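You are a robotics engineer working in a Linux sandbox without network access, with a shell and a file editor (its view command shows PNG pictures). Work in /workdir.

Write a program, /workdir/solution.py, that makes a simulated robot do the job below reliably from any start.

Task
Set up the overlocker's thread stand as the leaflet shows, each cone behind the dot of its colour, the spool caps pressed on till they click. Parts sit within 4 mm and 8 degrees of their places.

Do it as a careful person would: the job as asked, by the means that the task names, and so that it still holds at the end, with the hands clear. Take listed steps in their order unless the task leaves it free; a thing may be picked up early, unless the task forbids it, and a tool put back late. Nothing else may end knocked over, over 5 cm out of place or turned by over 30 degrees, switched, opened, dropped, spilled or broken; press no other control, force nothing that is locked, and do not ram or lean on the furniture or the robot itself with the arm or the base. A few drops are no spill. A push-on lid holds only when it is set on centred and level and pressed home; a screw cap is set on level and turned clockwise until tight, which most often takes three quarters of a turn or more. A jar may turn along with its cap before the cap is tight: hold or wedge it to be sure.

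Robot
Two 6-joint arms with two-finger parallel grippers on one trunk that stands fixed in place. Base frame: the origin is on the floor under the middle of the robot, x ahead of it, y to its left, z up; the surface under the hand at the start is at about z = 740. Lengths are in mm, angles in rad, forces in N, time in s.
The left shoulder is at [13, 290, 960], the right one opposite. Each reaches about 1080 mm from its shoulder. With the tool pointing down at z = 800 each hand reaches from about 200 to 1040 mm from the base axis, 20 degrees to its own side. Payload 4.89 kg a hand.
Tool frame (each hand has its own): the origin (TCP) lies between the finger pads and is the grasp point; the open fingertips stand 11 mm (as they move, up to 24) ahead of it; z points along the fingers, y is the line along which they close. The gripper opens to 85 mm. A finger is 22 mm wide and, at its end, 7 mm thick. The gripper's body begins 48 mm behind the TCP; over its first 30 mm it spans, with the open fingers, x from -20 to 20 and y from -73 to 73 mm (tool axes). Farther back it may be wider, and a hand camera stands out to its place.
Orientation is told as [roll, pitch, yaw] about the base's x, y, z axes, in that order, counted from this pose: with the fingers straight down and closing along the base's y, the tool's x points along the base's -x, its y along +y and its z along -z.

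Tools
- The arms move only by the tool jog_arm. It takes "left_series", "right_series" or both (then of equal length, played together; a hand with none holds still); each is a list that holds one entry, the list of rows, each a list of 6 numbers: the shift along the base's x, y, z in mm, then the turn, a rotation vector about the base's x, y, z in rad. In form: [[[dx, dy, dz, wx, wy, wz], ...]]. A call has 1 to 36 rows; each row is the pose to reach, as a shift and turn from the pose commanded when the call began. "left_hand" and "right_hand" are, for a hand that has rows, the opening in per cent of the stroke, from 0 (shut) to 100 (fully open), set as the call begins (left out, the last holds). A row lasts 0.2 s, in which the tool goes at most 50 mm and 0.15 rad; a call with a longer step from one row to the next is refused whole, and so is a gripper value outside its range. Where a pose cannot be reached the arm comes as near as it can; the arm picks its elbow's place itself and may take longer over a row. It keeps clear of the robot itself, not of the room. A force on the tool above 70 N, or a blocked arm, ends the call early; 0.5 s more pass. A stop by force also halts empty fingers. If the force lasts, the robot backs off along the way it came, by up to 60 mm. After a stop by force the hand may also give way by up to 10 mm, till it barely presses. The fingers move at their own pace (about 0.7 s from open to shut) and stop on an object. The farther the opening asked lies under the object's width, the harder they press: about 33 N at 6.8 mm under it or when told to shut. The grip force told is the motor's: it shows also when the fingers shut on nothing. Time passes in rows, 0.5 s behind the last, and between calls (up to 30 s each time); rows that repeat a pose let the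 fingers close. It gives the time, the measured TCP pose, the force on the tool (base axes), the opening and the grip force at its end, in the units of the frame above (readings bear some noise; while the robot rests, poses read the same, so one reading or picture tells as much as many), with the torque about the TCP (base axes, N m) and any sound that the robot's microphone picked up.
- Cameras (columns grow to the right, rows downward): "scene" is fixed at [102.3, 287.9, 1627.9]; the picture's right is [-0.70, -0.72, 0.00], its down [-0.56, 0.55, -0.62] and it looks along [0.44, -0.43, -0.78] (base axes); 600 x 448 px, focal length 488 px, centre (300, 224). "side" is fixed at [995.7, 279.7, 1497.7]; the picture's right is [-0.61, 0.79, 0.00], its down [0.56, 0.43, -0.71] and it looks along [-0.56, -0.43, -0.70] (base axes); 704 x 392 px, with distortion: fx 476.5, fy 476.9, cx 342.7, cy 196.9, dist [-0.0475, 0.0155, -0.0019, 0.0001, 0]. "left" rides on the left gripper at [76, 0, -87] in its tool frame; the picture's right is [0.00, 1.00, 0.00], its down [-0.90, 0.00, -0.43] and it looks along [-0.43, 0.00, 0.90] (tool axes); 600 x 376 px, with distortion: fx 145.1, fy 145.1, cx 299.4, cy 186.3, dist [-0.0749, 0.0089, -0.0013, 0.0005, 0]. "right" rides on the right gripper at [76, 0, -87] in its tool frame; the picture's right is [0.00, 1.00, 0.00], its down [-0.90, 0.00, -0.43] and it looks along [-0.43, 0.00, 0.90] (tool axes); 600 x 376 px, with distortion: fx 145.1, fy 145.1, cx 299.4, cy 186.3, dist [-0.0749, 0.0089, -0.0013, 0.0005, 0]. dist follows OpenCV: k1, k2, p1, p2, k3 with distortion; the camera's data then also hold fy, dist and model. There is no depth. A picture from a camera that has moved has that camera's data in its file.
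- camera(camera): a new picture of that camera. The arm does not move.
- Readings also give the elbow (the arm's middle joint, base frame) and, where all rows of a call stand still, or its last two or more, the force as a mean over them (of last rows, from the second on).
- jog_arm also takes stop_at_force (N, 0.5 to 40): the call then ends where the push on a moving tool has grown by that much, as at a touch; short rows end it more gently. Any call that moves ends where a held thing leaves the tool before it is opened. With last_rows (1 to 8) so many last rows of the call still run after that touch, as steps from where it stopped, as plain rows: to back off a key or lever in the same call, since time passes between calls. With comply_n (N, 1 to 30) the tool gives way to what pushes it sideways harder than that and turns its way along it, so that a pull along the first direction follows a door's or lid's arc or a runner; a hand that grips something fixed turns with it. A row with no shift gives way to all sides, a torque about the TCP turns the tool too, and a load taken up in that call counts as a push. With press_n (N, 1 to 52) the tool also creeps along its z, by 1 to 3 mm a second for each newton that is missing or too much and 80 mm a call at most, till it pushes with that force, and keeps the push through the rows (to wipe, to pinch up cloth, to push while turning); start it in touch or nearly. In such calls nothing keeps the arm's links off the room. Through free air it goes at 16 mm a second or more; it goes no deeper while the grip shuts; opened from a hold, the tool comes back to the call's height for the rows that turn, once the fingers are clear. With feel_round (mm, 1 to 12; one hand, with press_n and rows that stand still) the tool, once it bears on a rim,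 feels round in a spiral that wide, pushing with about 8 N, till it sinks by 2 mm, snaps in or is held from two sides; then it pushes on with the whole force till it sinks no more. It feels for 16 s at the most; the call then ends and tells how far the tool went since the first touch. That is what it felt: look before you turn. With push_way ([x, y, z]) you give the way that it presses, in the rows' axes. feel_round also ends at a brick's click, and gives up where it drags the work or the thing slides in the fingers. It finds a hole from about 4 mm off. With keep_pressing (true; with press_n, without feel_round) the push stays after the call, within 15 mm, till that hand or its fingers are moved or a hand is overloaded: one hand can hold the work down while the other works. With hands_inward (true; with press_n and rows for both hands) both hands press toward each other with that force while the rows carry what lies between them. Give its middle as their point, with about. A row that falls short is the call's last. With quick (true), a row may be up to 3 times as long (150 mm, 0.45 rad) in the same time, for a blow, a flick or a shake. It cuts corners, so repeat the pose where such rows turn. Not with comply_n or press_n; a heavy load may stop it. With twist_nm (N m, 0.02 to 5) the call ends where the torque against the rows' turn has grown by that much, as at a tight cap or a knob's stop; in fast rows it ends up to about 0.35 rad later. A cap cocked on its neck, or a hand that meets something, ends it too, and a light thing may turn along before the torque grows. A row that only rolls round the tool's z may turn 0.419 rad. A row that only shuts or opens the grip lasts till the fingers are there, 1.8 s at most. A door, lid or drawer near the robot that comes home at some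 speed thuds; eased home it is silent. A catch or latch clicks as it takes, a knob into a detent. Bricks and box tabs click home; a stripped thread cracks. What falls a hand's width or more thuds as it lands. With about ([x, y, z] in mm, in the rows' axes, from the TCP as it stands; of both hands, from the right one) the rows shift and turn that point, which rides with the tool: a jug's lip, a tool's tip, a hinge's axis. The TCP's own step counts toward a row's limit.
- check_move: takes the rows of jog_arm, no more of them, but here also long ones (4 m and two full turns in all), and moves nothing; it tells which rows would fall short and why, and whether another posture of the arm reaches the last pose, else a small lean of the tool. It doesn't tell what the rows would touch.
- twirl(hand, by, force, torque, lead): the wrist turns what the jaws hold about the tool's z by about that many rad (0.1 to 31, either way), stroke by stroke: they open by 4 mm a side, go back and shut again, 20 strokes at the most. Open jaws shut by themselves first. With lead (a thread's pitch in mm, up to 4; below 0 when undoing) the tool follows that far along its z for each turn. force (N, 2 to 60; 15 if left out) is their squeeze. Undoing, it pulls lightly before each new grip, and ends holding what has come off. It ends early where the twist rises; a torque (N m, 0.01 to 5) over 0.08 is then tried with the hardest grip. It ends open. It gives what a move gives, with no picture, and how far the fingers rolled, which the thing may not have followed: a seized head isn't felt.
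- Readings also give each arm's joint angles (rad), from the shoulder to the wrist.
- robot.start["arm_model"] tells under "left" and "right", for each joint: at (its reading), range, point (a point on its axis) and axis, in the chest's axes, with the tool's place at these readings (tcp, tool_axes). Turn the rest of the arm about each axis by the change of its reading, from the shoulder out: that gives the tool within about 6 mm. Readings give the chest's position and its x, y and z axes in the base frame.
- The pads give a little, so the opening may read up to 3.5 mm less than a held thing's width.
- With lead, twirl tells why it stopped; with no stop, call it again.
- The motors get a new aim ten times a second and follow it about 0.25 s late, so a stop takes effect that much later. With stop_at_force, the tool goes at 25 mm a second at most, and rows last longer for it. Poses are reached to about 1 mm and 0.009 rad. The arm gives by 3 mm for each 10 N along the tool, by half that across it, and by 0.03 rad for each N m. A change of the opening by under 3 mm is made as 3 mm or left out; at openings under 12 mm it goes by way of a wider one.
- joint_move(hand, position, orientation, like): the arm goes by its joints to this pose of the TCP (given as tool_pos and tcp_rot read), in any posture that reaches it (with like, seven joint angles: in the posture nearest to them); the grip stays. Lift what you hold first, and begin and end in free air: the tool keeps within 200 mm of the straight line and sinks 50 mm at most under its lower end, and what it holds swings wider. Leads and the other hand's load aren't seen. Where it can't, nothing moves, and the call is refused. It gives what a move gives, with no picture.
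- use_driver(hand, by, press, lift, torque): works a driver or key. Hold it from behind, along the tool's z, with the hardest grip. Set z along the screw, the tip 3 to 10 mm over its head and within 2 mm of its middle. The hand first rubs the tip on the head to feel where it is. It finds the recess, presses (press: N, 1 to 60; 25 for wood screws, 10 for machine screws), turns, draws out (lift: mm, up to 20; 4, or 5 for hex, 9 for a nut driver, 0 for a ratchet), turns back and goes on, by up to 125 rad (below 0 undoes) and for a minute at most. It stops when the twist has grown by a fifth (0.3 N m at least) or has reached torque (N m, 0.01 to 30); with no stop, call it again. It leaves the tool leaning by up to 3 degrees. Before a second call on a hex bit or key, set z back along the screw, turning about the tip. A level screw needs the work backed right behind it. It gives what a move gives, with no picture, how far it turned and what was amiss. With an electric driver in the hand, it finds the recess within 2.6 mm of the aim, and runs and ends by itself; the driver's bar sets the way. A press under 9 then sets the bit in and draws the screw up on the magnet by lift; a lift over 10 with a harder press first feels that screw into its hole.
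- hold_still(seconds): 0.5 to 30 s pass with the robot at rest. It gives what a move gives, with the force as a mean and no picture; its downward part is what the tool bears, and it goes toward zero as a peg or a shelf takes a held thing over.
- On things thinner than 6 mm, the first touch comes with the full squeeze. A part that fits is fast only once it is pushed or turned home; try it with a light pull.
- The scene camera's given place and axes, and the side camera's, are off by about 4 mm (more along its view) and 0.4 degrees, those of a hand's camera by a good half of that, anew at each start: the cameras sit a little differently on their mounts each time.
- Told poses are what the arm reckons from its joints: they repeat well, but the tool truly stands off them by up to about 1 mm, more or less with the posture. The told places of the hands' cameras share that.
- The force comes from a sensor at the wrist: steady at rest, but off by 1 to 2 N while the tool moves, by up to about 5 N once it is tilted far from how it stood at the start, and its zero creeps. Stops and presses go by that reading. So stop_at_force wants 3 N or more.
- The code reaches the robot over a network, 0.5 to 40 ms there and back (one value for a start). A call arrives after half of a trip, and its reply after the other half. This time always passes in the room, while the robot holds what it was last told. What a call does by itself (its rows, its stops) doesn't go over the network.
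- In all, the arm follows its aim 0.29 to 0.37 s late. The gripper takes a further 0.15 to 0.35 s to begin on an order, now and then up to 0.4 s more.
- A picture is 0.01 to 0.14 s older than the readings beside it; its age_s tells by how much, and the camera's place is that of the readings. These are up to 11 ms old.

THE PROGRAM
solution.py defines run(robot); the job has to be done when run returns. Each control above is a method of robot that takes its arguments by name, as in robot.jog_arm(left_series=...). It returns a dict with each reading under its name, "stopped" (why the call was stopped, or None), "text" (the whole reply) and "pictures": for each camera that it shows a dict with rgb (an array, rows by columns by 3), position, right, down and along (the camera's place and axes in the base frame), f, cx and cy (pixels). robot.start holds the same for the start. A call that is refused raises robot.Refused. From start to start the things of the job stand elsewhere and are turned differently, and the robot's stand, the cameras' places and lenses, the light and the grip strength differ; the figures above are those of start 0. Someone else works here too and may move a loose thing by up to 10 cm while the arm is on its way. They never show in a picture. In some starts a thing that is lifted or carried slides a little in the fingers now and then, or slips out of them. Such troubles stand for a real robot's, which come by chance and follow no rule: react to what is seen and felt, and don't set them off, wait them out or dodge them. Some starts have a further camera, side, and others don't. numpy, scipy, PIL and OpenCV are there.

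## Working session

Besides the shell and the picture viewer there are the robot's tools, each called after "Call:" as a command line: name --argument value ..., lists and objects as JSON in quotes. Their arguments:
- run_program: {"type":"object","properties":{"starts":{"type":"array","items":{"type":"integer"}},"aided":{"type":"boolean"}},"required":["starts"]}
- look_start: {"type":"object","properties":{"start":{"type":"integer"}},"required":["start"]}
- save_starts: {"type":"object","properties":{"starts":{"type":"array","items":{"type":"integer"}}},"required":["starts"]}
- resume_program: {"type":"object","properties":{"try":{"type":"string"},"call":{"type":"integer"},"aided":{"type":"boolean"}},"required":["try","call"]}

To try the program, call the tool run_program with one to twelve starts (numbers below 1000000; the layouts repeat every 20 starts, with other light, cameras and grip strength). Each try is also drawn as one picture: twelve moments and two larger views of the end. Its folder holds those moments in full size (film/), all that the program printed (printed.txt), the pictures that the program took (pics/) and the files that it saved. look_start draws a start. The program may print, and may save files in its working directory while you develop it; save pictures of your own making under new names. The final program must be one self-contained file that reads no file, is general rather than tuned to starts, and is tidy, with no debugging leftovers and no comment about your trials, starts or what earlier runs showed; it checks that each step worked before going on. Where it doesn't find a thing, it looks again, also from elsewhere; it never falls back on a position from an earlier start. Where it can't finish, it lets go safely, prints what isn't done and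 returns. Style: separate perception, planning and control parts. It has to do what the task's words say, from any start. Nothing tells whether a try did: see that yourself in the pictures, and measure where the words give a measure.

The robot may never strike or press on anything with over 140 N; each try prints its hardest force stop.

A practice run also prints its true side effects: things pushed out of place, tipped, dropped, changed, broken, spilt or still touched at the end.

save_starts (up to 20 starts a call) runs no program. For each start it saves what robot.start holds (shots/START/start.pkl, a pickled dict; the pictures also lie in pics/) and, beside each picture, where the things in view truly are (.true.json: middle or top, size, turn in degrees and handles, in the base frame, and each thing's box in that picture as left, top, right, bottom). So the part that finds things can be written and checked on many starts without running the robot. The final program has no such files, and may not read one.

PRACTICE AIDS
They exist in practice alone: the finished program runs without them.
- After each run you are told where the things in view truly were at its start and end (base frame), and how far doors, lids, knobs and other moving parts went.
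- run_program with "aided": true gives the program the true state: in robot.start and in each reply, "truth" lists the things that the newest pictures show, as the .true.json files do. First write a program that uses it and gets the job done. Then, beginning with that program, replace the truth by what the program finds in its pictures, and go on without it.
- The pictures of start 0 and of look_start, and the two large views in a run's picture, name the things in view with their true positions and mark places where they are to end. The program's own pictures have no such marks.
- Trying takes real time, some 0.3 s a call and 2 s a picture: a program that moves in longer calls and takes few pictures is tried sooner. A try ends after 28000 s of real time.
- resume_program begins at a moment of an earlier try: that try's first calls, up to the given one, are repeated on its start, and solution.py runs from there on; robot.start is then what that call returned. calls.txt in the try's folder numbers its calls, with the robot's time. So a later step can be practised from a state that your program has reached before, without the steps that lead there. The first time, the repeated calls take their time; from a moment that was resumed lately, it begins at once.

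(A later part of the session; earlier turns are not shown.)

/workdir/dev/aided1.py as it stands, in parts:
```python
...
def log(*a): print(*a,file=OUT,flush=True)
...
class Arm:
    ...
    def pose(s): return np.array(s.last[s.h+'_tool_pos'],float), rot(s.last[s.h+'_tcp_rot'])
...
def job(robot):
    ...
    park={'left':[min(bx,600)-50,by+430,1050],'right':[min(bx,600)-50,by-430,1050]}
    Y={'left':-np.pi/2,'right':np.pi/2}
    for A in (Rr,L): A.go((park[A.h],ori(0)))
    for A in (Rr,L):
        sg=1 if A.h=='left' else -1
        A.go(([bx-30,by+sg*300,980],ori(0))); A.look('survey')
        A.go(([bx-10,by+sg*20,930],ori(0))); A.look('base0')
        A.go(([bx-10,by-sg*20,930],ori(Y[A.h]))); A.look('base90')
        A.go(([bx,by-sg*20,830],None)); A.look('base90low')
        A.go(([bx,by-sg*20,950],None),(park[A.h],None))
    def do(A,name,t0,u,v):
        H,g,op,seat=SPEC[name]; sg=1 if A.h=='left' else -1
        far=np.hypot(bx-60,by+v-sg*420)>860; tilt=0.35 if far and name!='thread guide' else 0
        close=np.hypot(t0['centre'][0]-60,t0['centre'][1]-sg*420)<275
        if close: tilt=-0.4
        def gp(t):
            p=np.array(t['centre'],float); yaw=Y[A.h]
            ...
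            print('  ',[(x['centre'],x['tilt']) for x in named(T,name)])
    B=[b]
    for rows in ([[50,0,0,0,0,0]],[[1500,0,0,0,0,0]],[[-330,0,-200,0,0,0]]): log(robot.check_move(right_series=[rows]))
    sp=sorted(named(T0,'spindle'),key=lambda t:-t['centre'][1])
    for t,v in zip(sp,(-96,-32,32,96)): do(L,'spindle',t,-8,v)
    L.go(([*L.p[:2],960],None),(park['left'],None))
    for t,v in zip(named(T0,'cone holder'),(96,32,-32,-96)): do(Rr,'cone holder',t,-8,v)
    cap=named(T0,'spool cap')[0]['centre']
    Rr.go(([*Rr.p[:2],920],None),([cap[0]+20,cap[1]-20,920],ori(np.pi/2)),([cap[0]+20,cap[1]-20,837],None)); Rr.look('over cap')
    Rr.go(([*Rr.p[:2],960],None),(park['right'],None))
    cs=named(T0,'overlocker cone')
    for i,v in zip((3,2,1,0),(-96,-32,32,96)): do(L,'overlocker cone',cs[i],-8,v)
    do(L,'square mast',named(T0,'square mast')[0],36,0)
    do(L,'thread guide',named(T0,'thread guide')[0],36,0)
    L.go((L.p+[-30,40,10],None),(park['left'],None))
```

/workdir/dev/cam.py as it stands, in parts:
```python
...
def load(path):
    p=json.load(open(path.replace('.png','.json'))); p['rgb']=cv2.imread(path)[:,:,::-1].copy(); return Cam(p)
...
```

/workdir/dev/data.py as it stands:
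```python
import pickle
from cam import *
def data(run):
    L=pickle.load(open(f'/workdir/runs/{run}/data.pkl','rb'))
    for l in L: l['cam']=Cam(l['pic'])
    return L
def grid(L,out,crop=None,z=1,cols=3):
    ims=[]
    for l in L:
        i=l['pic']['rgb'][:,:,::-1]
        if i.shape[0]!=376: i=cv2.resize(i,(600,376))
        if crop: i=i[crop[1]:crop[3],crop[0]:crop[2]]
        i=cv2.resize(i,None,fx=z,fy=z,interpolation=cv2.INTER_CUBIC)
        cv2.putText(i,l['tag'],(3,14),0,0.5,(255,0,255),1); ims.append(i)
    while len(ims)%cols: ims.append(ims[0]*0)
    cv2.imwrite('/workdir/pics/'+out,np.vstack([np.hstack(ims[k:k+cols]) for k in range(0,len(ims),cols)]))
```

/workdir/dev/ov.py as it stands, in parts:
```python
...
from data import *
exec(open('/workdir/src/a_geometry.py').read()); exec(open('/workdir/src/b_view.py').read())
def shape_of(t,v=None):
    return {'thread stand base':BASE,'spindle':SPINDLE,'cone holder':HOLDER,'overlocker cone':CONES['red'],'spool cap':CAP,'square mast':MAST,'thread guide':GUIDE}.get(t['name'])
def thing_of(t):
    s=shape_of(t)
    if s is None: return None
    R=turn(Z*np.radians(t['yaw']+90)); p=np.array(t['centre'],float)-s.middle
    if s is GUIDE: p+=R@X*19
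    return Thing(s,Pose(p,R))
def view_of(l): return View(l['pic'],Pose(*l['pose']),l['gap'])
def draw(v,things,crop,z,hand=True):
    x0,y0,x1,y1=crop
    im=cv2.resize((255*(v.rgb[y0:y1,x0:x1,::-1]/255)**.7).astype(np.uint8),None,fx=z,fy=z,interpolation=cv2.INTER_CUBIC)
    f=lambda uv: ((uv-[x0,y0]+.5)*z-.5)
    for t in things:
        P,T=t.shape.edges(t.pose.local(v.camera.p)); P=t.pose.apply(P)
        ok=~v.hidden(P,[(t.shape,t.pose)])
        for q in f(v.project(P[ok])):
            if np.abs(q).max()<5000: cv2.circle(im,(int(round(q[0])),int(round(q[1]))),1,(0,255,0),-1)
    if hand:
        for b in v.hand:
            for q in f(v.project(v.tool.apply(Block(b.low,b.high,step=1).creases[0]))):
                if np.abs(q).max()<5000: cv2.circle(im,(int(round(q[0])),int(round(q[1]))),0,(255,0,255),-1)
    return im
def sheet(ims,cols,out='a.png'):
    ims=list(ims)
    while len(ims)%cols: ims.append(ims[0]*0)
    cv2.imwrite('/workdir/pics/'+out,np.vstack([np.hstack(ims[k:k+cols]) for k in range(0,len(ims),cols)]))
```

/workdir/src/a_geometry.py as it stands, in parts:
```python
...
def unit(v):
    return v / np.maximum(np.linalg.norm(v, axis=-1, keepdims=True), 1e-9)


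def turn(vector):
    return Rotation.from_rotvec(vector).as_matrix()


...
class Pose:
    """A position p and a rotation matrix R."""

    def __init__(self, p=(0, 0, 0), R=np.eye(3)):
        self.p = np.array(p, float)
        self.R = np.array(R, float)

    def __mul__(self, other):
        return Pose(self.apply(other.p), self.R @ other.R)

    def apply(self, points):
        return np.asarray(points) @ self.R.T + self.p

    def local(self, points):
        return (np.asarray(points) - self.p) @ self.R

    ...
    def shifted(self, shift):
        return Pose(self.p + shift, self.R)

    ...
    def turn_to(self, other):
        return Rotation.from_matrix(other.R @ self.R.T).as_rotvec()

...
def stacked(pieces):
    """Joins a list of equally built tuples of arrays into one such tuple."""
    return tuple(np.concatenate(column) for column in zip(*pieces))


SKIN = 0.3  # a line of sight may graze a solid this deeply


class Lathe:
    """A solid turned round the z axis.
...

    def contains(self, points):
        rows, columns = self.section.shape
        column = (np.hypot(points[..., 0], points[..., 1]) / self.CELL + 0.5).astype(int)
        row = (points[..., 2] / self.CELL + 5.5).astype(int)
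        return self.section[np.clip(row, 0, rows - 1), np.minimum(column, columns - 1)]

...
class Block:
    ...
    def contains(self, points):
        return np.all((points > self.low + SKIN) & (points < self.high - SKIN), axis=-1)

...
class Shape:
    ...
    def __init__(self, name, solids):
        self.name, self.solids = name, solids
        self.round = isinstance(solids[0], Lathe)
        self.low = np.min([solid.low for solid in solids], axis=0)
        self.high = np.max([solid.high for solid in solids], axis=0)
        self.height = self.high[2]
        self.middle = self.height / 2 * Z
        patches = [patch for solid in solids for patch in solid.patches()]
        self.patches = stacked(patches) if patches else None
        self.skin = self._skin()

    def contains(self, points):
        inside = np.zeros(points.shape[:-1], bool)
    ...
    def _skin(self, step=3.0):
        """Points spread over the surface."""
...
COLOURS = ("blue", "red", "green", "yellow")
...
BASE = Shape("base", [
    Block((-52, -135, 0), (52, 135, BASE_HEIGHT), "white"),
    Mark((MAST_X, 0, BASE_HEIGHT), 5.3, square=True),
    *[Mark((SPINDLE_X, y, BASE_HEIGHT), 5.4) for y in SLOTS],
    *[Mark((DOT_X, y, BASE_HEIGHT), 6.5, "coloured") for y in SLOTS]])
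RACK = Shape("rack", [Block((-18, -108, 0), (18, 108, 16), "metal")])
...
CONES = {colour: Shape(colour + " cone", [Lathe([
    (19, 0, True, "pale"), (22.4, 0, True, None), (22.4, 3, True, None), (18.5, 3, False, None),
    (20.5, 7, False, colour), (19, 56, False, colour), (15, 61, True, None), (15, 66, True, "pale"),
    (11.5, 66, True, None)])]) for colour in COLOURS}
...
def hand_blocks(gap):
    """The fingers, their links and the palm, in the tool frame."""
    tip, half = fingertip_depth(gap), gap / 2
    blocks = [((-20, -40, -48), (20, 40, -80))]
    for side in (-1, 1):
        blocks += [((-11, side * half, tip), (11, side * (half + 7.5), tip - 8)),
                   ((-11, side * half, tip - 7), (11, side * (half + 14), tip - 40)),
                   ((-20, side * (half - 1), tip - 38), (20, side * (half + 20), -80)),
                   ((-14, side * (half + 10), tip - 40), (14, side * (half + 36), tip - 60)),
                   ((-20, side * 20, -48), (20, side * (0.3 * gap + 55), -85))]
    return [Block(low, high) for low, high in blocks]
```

```bash
cd /workdir/src && cat > b_view.py <<'E'


# ======================================================================================
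# Perception
# ======================================================================================

# Ranges of brightness, log(red / green) and log(blue / green) once the picture's white is 1.
# The rarer ones come first.
MATERIALS = {
    "blue": ((0.1, 1.2), (-0.5, 0.08), (0.13, 1.0)),
    "red": ((0.1, 1.2), (0.29, 1.5), (-0.2, 0.12)),
    "green": ((0.1, 1.2), (-0.8, -0.08), (-0.7, -0.08)),
    "yellow": ((0.15, 1.3), (0.03, 0.42), (-1.6, -0.28)),
    "dark": ((0.0, 0.42), (-0.1, 0.1), (-0.1, 0.1)),
    "grey": ((0.2, 0.8), (-0.14, 0.05), (-0.01, 0.14)),
    "metal": ((0.2, 1.3), (-0.1, 0.11), (-0.1, 0.1)),
    "pale": ((0.3, 2.0), (-0.15, 0.13), (-0.2, 0.15)),
    "white": ((0.5, 2.0), (-0.08, 0.1), (-0.1, 0.08)),
}


@dataclass(eq=False)
class Thing:
    shape: Shape
    pose: Pose
    score: float = 0.0

    @property
    def centre(self):
        return self.pose.apply(self.shape.middle)

    def skin(self):
        return self.pose.apply(self.shape.skin)

    def distance(self, other):
        return float(np.linalg.norm(self.centre - other.centre))


def white_of(rgb):
    """The colour of white things: the less reddish half of the picture's bright pixels."""
    pixels = rgb[::4, ::4].reshape(-1, 3) + 1
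    pixels = pixels[pixels.max(1) <= max(250, np.percentile(pixels.max(1), 50))]
    pixels = pixels[pixels.sum(1) >= np.percentile(pixels.sum(1), 65)]
    warmth = pixels[:, 0] / pixels[:, 2]
    return np.median(pixels[warmth <= np.median(warmth)], axis=0)


def sample(image, pixels):
    """The image's values at an array of (column, row) places; zero outside of it."""
    flat = pixels.reshape(-1, 2).astype(np.float32)
    padded = np.pad(flat, ((0, 1000 - len(flat) % 1000), (0, 0))).reshape(-1, 1000, 2)
    values = cv2.remap(image, padded, None, cv2.INTER_LINEAR)
    return values.reshape(-1, *image.shape[2:])[:len(flat)].reshape(pixels.shape[:-1] + image.shape[2:])


class View:
    """One picture of a hand camera, with the camera's pose and the hand that is in the way."""

    def __init__(self, picture, tool, gap, mount=Pose()):
        axes = np.array([picture["right"], picture["down"], picture["along"]], float).T
        self.told = Pose(picture["position"], Rotation.from_matrix(axes).as_matrix())
        self.camera = self.told * mount
        self.tool, self.hand = tool, hand_blocks(gap)
        self.focal = np.float32([picture["f"], picture.get("fy", picture["f"])])
        self.middle = np.float32([picture["cx"], picture["cy"]])
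        self.distortion = [float(k) for k in picture.get("dist", np.zeros(5))]
        rgb = np.asarray(picture["rgb"], np.float32)
        self.image = rgb / white_of(rgb)
        self._prepare_edges()
        self._prepare_materials()
        self._prepare_clear_area()

    def _prepare_edges(self):
        """Maps the colour gradient, and its doubled direction faded out where it is weak."""
        smooth = cv2.GaussianBlur(self.image, (0, 0), 0.6)
        dx = cv2.Scharr(smooth, cv2.CV_32F, 1, 0) / 32
        dy = cv2.Scharr(smooth, cv2.CV_32F, 0, 1) / 32
        self.gradient = dx, dy
        self.level = smooth.mean(2) + 0.1
        xx, yy, xy = ((a * b).sum(2) / self.level ** 2 for a, b in ((dx, dx), (dy, dy), (dx, dy)))
        self.noise = 0.03 + float(np.median(np.sqrt(xx + yy)))
        self.direction = np.dstack([xx - yy, 2 * xy]) / (xx + yy + self.noise ** 2)[..., None]

    def _prepare_materials(self):
        smooth = cv2.GaussianBlur(self.image, (0, 0), 0.8)
        logs = np.log(smooth + 0.03)
        features = np.dstack([smooth.mean(2), logs[..., 0] - logs[..., 1], logs[..., 2] - logs[..., 1]])
        self.materials = {name: cv2.inRange(features, *np.transpose(ranges)) / np.float32(255)
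                          for name, ranges in MATERIALS.items()}
        self.materials["coloured"] = sum(self.materials[colour] for colour in COLOURS).clip(0, 1)

    def _prepare_clear_area(self):
        self.clear = np.zeros(self.level.shape, np.float32)
        self.clear[3:-3, 3:-3] = 1
        self.framed = self.clear.copy()
        for block in self.hand:
            pixels = self.project(self.tool.apply(np.r_[block.corners, block.creases[0]]))
            cv2.fillConvexPoly(self.clear, cv2.convexHull(pixels.round().astype(np.int32)), 0)
        self.clear = cv2.erode(self.clear, np.ones((5, 5), np.uint8))

    def project(self, points):
        inside = self.camera.local(points).astype(np.float32)
        depth = np.maximum(inside[..., 2], 1)
        x, y = inside[..., 0] / depth, inside[..., 1] / depth
        k1, k2, p1, p2, k3 = self.distortion
        r2 = np.minimum(x * x + y * y, 9)
        radial = 1 + r2 * (k1 + r2 * (k2 + r2 * k3))
        return np.stack([x * radial + 2 * p1 * x * y + p2 * (r2 + 2 * x * x),
                         y * radial + 2 * p2 * x * y + p1 * (r2 + 2 * y * y)],
                        -1) * self.focal + self.middle

    def sees(self, points, things):
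        """Which points are in the picture and hidden neither by the hand nor by the things."""
        pixels = self.project(points)
        seen = sample(self.framed, pixels) > 0.99
        rays = self.camera.p - points
        lengths = np.linalg.norm(rays, axis=1, keepdims=True)
        rays = rays / lengths
        beside_hand = sample(self.clear, pixels) > 0.99
        beyond_hand = self.tool.local(points)[:, 2] > 30
        seen &= beside_hand | ~beyond_hand
        steps = np.r_[1:30:1.5, 30:210:3.0]
        trails = points[:, None] + np.minimum(steps, lengths - 30)[..., None] * rays[:, None]
        for thing in things:
            passing = np.linalg.norm(np.cross(thing.centre - points, rays), axis=1)
            test = seen & (passing < thing.shape.radius)
            if test.any():
                seen[test] = ~thing.shape.contains(thing.pose.local(trails[test])).any(1)
        test = seen & ~beside_hand
        for block in self.hand if test.any() else ():
            seen[test] &= ~block.contains(self.tool.local(trails[test]), margin=1.0).any(1)
        return seen

    def outline(self, thing, others):
        """The thing's visible edge points, the picture's normals there, and the visible share."""
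        points, ways = thing.shape.edges(thing.pose.local(self.camera.p))
        points, ways = thing.pose.apply(points), ways @ thing.pose.R.T
        seen = self.sees(points, [thing, *others])
        points, ways = points[seen], ways[seen]
        along = unit(self.project(points + ways) - self.project(points - ways))
        return points, along[:, ::-1] * [-1, 1]

    def faces(self, thing, others):
        """Points on the thing's visible faces, and their materials."""
        points, normals, materials = thing.shape.patches
        points, normals = thing.pose.apply(points), normals @ thing.pose.R.T
        seen = (unit(self.camera.p - points) * normals).sum(1) > 0.25
        seen[seen] = self.sees(points[seen], [thing, *others])
        return points[seen], materials[seen]

    def match(self, points, normals, reach):
        """How far along each normal the picture's edge lies, in pixels, and how distinct it is."""
        offsets = np.arange(-reach - 0.25, reach + 0.3, 0.25)
        pixels = self.project(points)[:, None] + offsets[:, None] * normals[:, None]
        across = sum(sample(d, pixels) * normals[:, None, i, None] for i, d in enumerate(self.gradient))
        strength = np.linalg.norm(across, axis=2)
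        strength = cv2.GaussianBlur(strength, (5, 1), 1.5) / sample(self.level, pixels).mean(1)[:, None]
        before, here, after = strength[:, :-2], strength[:, 1:-1], strength[:, 2:]
        merit = (here >= before) * (here > after) * np.sqrt(here) * np.exp(-(offsets[1:-1] / reach) ** 2)
        best = np.arange(len(points)), merit.argmax(1)
        bend = np.minimum(before[best] - 2 * here[best] + after[best], -1e-9)
        found = offsets[1:-1][best[1]] + 0.25 * np.clip((before - after)[best] / (2 * bend), -1, 1)
        return found, (merit[best] > 0) * here[best] ** 2 / (here[best] ** 2 + (2 * self.noise) ** 2)

    def slopes(self, points, normals):
        """How many pixels along its normal each point moves per mm along the base's axes."""
        moves = self.project(points[:, None] + np.eye(3)) - self.project(points[:, None] - np.eye(3))
        return (moves * normals[:, None]).sum(2) / 2


def rate(thing, views, others=(), shifts=np.zeros((1, 3))):
    """How well the pictures show the thing, from 0 to 1, for each of some small shifts of it."""
    edges, colours = [], {}
    for view in views:
        points, normals = view.outline(thing, others)
        doubled = np.c_[normals[:, 0] ** 2 - normals[:, 1] ** 2, 2 * normals.prod(1)]
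        edges.append((sample(view.direction, view.project(shifts[:, None] + points)) * doubled).sum(2))
        points, materials = view.faces(thing, others)
        for name in set(materials):
            pixels = view.project(shifts[:, None] + points[materials == name])
            colours.setdefault(name, []).append(sample(view.materials[name], pixels))
    edges = np.hstack(edges)
    if edges.shape[1] < 15 or not colours:
        return np.zeros(len(shifts))
    shares = [(np.hstack(hits).sum(1) + 0.5) / (np.hstack(hits).shape[1] + 1) for hits in colours.values()]
    return edges.mean(1).clip(0) * np.prod(shares, axis=0) ** (0.5 / len(shares))


def robust_step(slopes, misses, weights, state, spread):
    """The least-squares change of the state that edge misses ask for, outliers set aside.

    The state is the deviation from what was expected, the spread that expectation's sigma.
    """
    step, scale = np.zeros(len(state)), 2.0
    for _ in range(5):
        trust = weights / (1 + ((misses - slopes @ step) / scale) ** 2) ** 2
        stiffness = slopes.T @ (trust[:, None] * slopes) + np.diag(spread ** -2.0)
        step = np.linalg.solve(stiffness, slopes.T @ (trust * misses) - state / spread ** 2)
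        scale = max(0.7, 0.6 * scale)
    return step


def nudged(pose, change, pivot, axes):
    """The pose shifted and turned about the pivot by six numbers that count along the axes."""
    rotation = turn(axes @ change[3:])
    return Pose(pivot + rotation @ (pose.p - pivot) + axes @ change[:3], rotation @ pose.R)


def lever_slopes(slopes, points, pivot, axes):
    return np.c_[slopes @ axes, np.cross(points - pivot, slopes) @ axes]


def refine(thing, views, spread, others=(), axes=np.eye(3), pivot=None, reaches=(4, 3, 2, 1.5, 1.5)):
    """The thing with its edges laid on the pictures' edges.

    The spread tells how freely it may shift along the axes and turn about them.
    """
    pivot = thing.centre if pivot is None else pivot
    state, fitted = np.zeros(6), thing
    for reach in reaches:
        rows = []
        for view in views:
            points, normals = view.outline(fitted, others)
            if len(points):
                slopes = lever_slopes(view.slopes(points, normals), points, pivot + axes @ state[:3], axes)
                rows.append((slopes, *view.match(points, normals, reach)))
        if not rows:
            break
        state += robust_step(*stacked(rows), state, np.array(spread, float))
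        fitted = Thing(thing.shape, nudged(thing.pose, state, pivot, axes))
    return Thing(thing.shape, fitted.pose, float(rate(fitted, views, others)[0]))


def calibrate(base, views):
    """Fits the base and the camera's mount to views from several sides; gives both."""
    spread = np.array([10, 10, 10, 0.004, 0.004, 0.1, 2, 2, 2, 0.004, 0.004, 0.004])
    state, fitted, mount = np.zeros(12), base, Pose()
    for reach in (5, 4, 3, 2, 1.5, 1.5, 1.5):
        rows = []
        for view in views:
            view.camera = view.told * mount
            points, normals = view.outline(fitted, ())
            slopes = view.slopes(points, normals)
            rows.append((np.c_[lever_slopes(slopes, points, fitted.centre, np.eye(3)),
                               -lever_slopes(slopes, points, view.camera.p, view.camera.R)],
                         *view.match(points, normals, reach)))
        state += robust_step(*stacked(rows), state, spread)
        fitted = Thing(BASE, nudged(base.pose, state[:6], base.centre, np.eye(3)))
        mount = Pose(state[6:9], turn(state[9:]))
    fitted.score = min(float(rate(fitted, [view])[0]) for view in views)
    return fitted, mount


def likely_spots(shape, stance, spots, view):
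    """Which spots show the colours of the shape's upper faces, were it to stand there."""
    points, normals, materials = shape.patches
    points, upper = stance.apply(points), normals @ stance.R[2] > 0.5
    alive = np.arange(len(spots))
    for name in ("coloured", *MATERIALS):
        probes = points[upper & (materials == name)]
        if len(probes) and len(alive):
            probes = probes[np.linspace(0, len(probes) - 1, 6).round().astype(int)]
            pixels = view.project(spots[alive, None] + probes)
            hits = sample(view.materials[name] * view.clear, pixels)
            alive = alive[hits.mean(1) > 0.3]
    return alive


def search(shape, views, stances, middle, reach, others=(), step=3.0):
    """The best matches of the shape in each of the stances, within reach of the middle."""
    ticks = [np.arange(-r, r + 0.1, step) + m for m, r in zip(middle, np.broadcast_to(reach, 2))]
    grid = np.stack(np.meshgrid(*ticks, [0.0]), -1).reshape(-1, 3)
    found = []
    for stance in stances:
        spots = grid[np.unique(np.concatenate([likely_spots(shape, stance, grid, v) for v in views]))]
        tiles = (spots[:, :2] // 24) @ [1000, 1]
        for tile in np.unique(tiles):
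            near = spots[tiles == tile]
            thing = Thing(shape, stance.shifted(near.mean(0)))
            scores = rate(thing, views, others, near - near.mean(0))
            found.append(Thing(shape, stance.shifted(near[scores.argmax()]), scores.max()))
    return sorted(found, key=lambda thing: -thing.score)
E
python - <<'E'
import re
p='/workdir/src/a_geometry.py'; s=open(p).read()
s=s.replace('''    def contains(self, points):
        return np.all((points > self.low + SKIN) & (points < self.high - SKIN), axis=-1)''','''    def contains(self, points, margin=-0.3):
        return np.all((points > self.low - margin) & (points < self.high + margin), axis=-1)''')
s=s.replace('''SKIN = 0.3  # a line of sight may graze a solid this deeply


''','')
s=s.replace('''        self.skin = self._skin()
''','''        self.skin = self._skin()
        self.radius = np.linalg.norm(self.skin - self.middle, axis=1).max()
''')
s=s.replace("blocks = [((-20, -40, -48), (20, 40, -80))]","blocks = [((-20, -40, -50), (20, 40, -85))]")
open(p,'w').write(s)
E
cd ../dev; python - <<'E'
s=open('ov.py').read()
s=s.replace("def view_of(l): return View(l['pic'],Pose(*l['pose']),l['gap'])","def view_of(l,mount=Pose()):\n    v=View(l['pic'],Pose(*l['pose']),l['gap'],mount); v.rgb=l['pic']['rgb']; return v")
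s=s.replace("""        P,T=t.shape.edges(t.pose.local(v.camera.p)); P=t.pose.apply(P)
        ok=~v.hidden(P,[(t.shape,t.pose)])
        for q in f(v.project(P[ok])):""","""        P,N=v.outline(t,[o for o in things if o is not t])
        for q in f(v.project(P)):""").replace("hand=True","hand=False")
s+='''
import glob,os,time
np.set_printoptions(precision=2,suppress=True,linewidth=200)
RUNS=[os.path.basename(r) for r in sorted(glob.glob('/workdir/runs/00[89]*'))]
def calib(L,h):
    V=[view_of(l) for l in L if l['h']==h and l['tag'].startswith('base')]
    b=thing_of([t for t in L[1]['truth'] if t['name']=='thread stand base'][0])
    f,m=calibrate(b,V); return b,f,m,V
'''
open('ov.py','w').write(s)
E
cat > t.py <<'E'
from ov import *
ims=[];M={}
for r in RUNS:
    L=data(r)
    for h in ('left','right'):
        t0=time.time(); b,f,m,V=calib(L,h); M[r,h]=(m.p,m.R)
        e=[]
        for v in V:
            g=refine(f,[v],[3,3,.01,1e-4,1e-4,.02]); e.append(np.linalg.norm(g.pose.p-f.pose.p))
        print(r,h,f.pose.p-b.pose.p,np.degrees(b.pose.turn_to(f.pose)),'mount',m.p,np.degrees(Pose().turn_to(m)),'%.2f'%f.score,np.array(e),'%.1f'%(time.time()-t0))
        if len(ims)<2: ims.append(draw(V[2],[f],(150,0,450,290),3))
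pickle.dump(M,open('mounts.pkl','wb'))
sheet(ims,2)
E
python t.py
```

```text
008_start1 left [ 0.07 -0.79 -2.03] [-0.09 -0.02 -0.01] mount [-0.74 -2.06 -1.06] [-0.14  0.09  0.11] 0.91 [0.03 0.24 0.11] 0.3
008_start1 right [-0.47 -0.22  2.4 ] [ 0.    0.02 -0.32] mount [0.52 1.76 0.95] [-0.18 -0.01 -0.01] 0.92 [0.03 0.07 0.04] 0.3
008_start19 left [ 0.69 -0.39  2.38] [-0.08 -0.09 -0.48] mount [ 3.62 -0.72 -0.22] [0.19 0.26 0.08] 0.92 [0.06 0.04 0.02] 0.2
008_start19 right [ 0.92  0.94 -0.91] [ 0.1  -0.02  0.22] mount [-0.97 -0.38 -0.23] [0.04 0.17 0.09] 0.90 [0.07 0.15 0.07] 0.2
008_start2 left [-0.76  0.28 -3.15] [-0.03 -0.07 -0.44] mount [-0.96  0.98  0.32] [-0.18  0.16  0.1 ] 0.92 [0.02 0.2  0.1 ] 0.2
008_start2 right [0.03 0.34 0.96] [ 0.12 -0.04 -0.21] mount [-0.16 -0.73 -0.31] [0.02 0.1  0.02] 0.90 [0.02 0.15 0.1 ] 0.2
009_start10 left [-1.41  0.8   0.1 ] [-0.03 -0.05  0.01] mount [-0.15 -1.18 -0.56] [-0.13  0.02  0.06] 0.91 [0.01 0.21 0.08] 0.2
009_start10 right [ 0.27 -0.57  2.11] [ 0.02 -0.03  0.02] mount [0.2  0.68 0.44] [-0.04  0.22  0.11] 0.90 [0.03 0.14 0.04] 0.2
009_start11 left [-1.4  -0.19 -0.17] [-0.07 -0.04 -0.09] mount [-1.96 -0.67 -0.36] [0.16 0.39 0.22] 0.91 [0.08 0.22 0.07] 0.2
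009_start11 right [ 0.05 -0.31 -0.34] [ 0.02 -0.09 -0.1 ] mount [1.49 0.76 0.35] [-0.12  0.2   0.05] 0.89 [0.15 0.17 0.09] 0.2
009_start12 left [-0.18  0.75  0.33] [ 0.06 -0.05 -0.1 ] mount [0.54 2.17 1.05] [-0.4   0.1   0.06] 0.91 [0.03 0.16 0.13] 0.2
009_start12 right [-0.11 -0.22  0.27] [ 0.01 -0.03 -0.06] mount [0.14 0.34 0.1 ] [-0.21  0.17  0.05] 0.90 [0.02 0.18 0.12] 0.2
009_start21 left [-0.71 -0.31 -0.29] [-0.03 -0.04 -0.13] mount [0.35 2.91 1.38] [-0.2   0.23  0.1 ] 0.92 [0.05 0.14 0.09] 0.2
009_start21 right [-0.86  0.34 -4.74] [ 0.08  0.02 -0.06] mount [ 0.11 -1.68 -1.01] [0.   0.12 0.01] 0.91 [0.01 0.15 0.07] 0.2
009_start3 left [-0.56  0.31  0.22] [-0.01  0.01 -0.46] mount [-0.94  2.11  1.02] [-0.23 -0.13 -0.05] 0.91 [0.05 0.09 0.05] 0.2
009_start3 right [-0.26  0.04 -4.55] [ 0.15 -0.02 -0.06] mount [ 0.62 -2.1  -1.19] [ 0.2  -0.06 -0.07] 0.92 [0.03 0.1  0.05] 0.2
009_start39 left [-0.82 -0.53 -1.32] [-0.02 -0.01 -0.15] mount [-0.66  2.45  1.1 ] [-0.04  0.24  0.1 ] 0.91 [0.03 0.08 0.05] 0.2
009_start39 right [-0.44 -0.21 -2.37] [-0.02  0.04 -0.  ] mount [-0.55 -2.45 -1.27] [-0.02  0.01 -0.02] 0.91 [0.04 0.09 0.03] 0.2
009_start4 left [-0.19 -0.77  4.42] [-0.06 -0.06 -0.08] mount [-0.08  1.47  0.9 ] [-0.13  0.19  0.1 ] 0.91 [0.02 0.11 0.07] 0.2
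009_start4 right [-0.22  0.06 -2.18] [0.1  0.01 0.18] mount [-2.23  1.69  0.7 ] [-0.14  0.07  0.05] 0.91 [0.05 0.17 0.06] 0.2
009_start5 left [ 0.66 -0.56  0.41] [-0.1  -0.09 -0.08] mount [-0.08 -0.64 -0.29] [-0.07 -0.15 -0.03] 0.91 [0.02 0.15 0.07] 0.2
009_start5 right [ 0.2  -0.33  3.41] [ 0.08  0.01 -0.42] mount [1.38 0.71 0.49] [-0.08  0.22  0.07] 0.92 [0.03 0.16 0.1 ] 0.2
009_start6 left [ 0.31 -0.65  4.11] [-0.   -0.06 -0.49] mount [-0.49 -0.7  -0.14] [-0.12  0.32  0.19] 0.91 [0.01 0.19 0.12] 0.2
009_start6 right [ 0.42 -0.15  2.65] [ 0.04 -0.04 -0.16] mount [1.74 1.72 0.95] [0.03 0.15 0.06] 0.91 [0.08 0.07 0.03] 0.2
009_start7 left [-0.01 -0.88 -2.99] [-0.13 -0.1  -0.2 ] mount [0.48 2.41 1.02] [-0.14  0.03  0.02] 0.89 [0.05 0.18 0.05] 0.2
009_start7 right [ 0.63 -0.12  1.62] [ 0.17 -0.01 -0.22] mount [-1.31  1.07  0.58] [0.03 0.06 0.04] 0.91 [0.03 0.13 0.06] 0.2
009_start8 left [-1.16  0.41  1.79] [ 0.01  0.03 -0.02] mount [0.07 0.65 0.39] [-0.01 -0.07 -0.04] 0.91 [0.01 0.01 0.  ] 0.2
009_start8 right [0.1  0.19 0.31] [0.04 0.02 0.04] mount [-2.07 -1.23 -0.57] [0.12 0.14 0.08] 0.91 [0.03 0.14 0.05] 0.2
009_start9 left [-0.57  1.13  4.02] [-0.06 -0.09  0.05] mount [ 2.85 -1.13 -0.37] [-0.07 -0.03 -0.02] 0.90 [0.04 0.15 0.08] 0.2
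009_start9 right [0.82 0.86 4.03] [0.14 0.03 0.27] mount [-0.86  1.89  1.07] [-0.02  0.04  0.04] 0.91 [0.05 0.1  0.03] 0.2
```

View /workdir/pics/a.png

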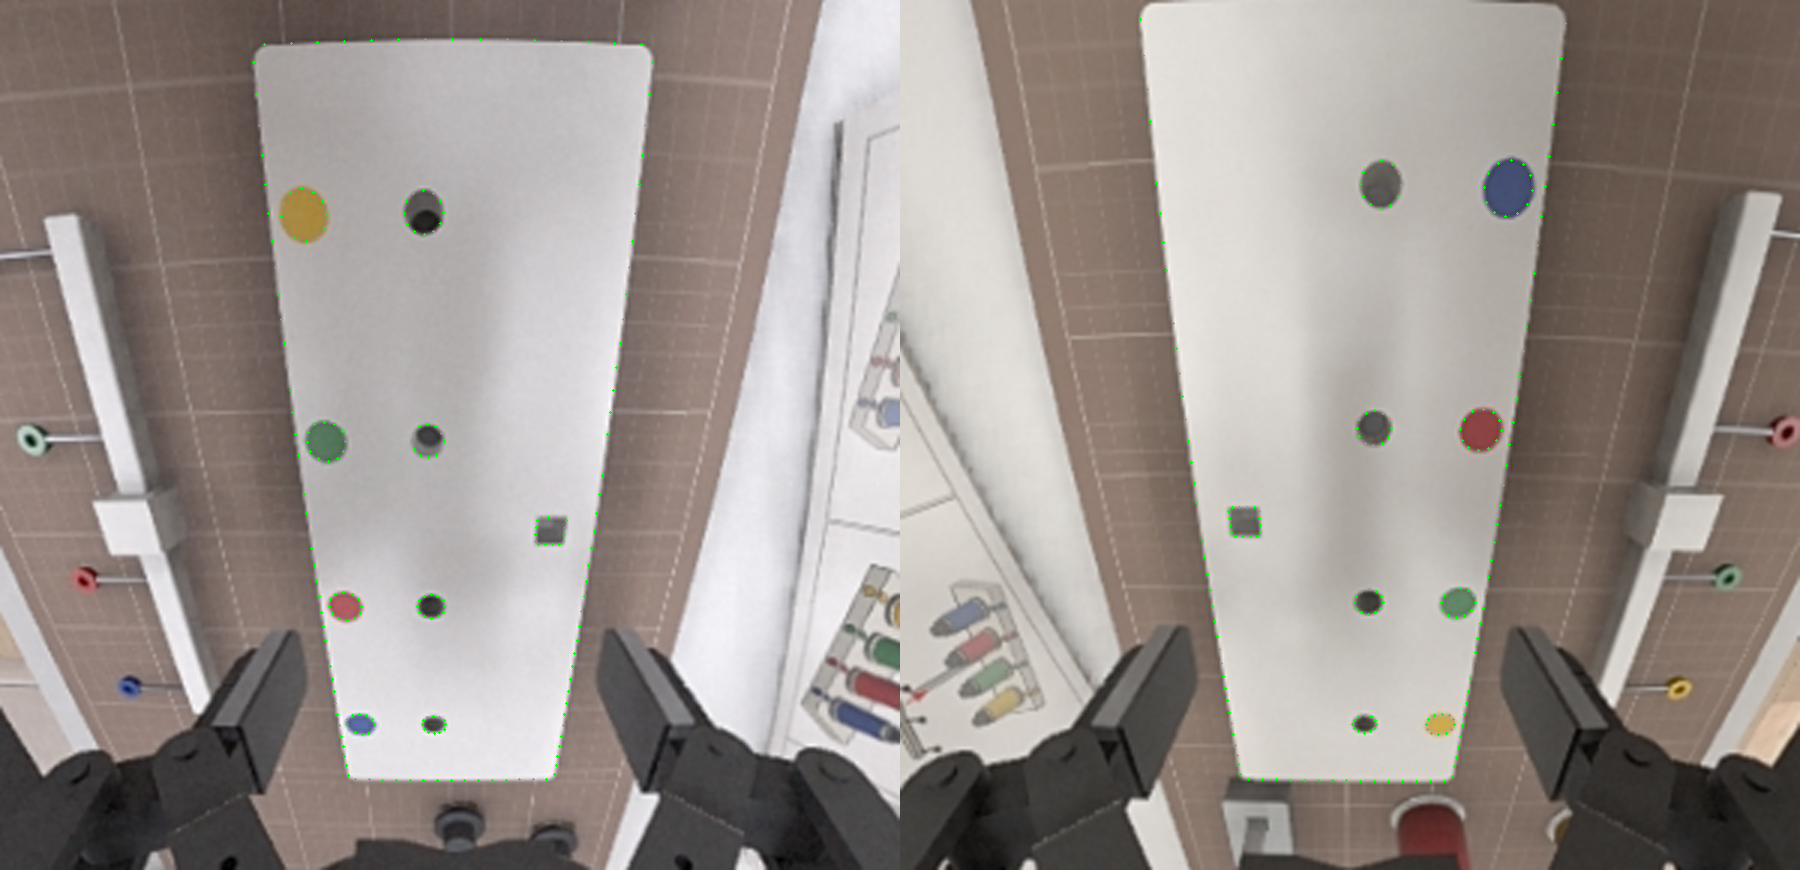

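```bash
cd /workdir/dev; python - <<'E'
s=open('ov.py').read()
s=s.replace("exec(open('/workdir/src/b_view.py').read())","exec(open('/workdir/src/b_view.py').read().replace('[10, 10, 10, 0.004','[10, 10, 0.2, 0.004'))")
s+='''
def mount_of(r,h):
    M=pickle.load(open('/workdir/dev/mounts.pkl','rb')); return Pose(*M[r,h])
def colour_cone(t,v):
    return max((Thing(CONES[c],t.pose) for c in COLOURS),key=lambda x:rate(x,[v])[0])
def nearest_truth(l,name):
    T=[t for t in l['truth'] if t['name']==name]
    return min(T,key=lambda t:np.linalg.norm(np.array(t['centre'][:2])-l['pose'][0][:2])) if T else None
'''
open('ov.py','w').write(s)
E
python t.py >/dev/null; cat > t2.py <<'E'
from ov import *
ims=[]
r='009_start5';L=data(r)
for tag,k in (('at overlocker cone',0),('over overlocker cone',2),('at cone holder',1),('over cone holder',2),('over cap',0),('at spindle',0),('over spindle',1),('at square mast',0)):
    l=[l for l in L if l['tag']==tag][k]; v=view_of(l,mount_of(r,l['h']))
    name=tag.split(' ',1)[1].replace('cap','spool cap'); t=thing_of(nearest_truth(l,name))
    if 'overlocker' in name: t=colour_cone(t,v)
    f=refine(t,[v],[3,3,.3,.001,.001,.01]); print(tag,f.pose.p-t.pose.p,f.score)
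    c=v.project(f.centre).astype(int)
    ims.append(draw(v,[f],(c[0]-35,c[1]-45,c[0]+35,c[1]+50),7))
sheet(ims,4)
l=[l for l in L if l['tag']=='at thread guide'][0]; v=view_of(l,mount_of(r,l['h'])); t=thing_of(nearest_truth(l,'thread guide'))
f=refine(t,[v],[3,3,.3,.001,.001,.03]); print(f.pose.p-t.pose.p,f.score)
l2=[l for l in L if l['tag']=='base90low'][0]; v2=view_of(l2,mount_of(r,l2['h']));f2=refine(t,[v2],[1,1,.3,.001,.001,.03])
sheet([draw(v,[f],(215,55,345,295),5),draw(v2,[f2],(370,50,500,290),5)],2,'b.png')
E
python t2.py
```

```text
at overlocker cone [ 0.72 -1.04 -0.02] 0.7495123040454397
over overlocker cone [ 0.92 -0.51  0.02] 0.8230394640272815
at cone holder [0.49 0.18 0.02] 0.611758593660078
over cone holder [ 0.39  0.31 -0.04] 0.7525394611109197
over cap [ 0.87 -1.08  0.02] 0.6490032707222103
at spindle [ 0.85  0.47 -0.04] 0.5969879200097785
over spindle [ 1.06  0.86 -0.02] 0.6383140859134779
at square mast [0.78 0.06 0.01] 0.6289207710917957
[ 0.39 -0.91 -0.04] 0.789291693600962
```

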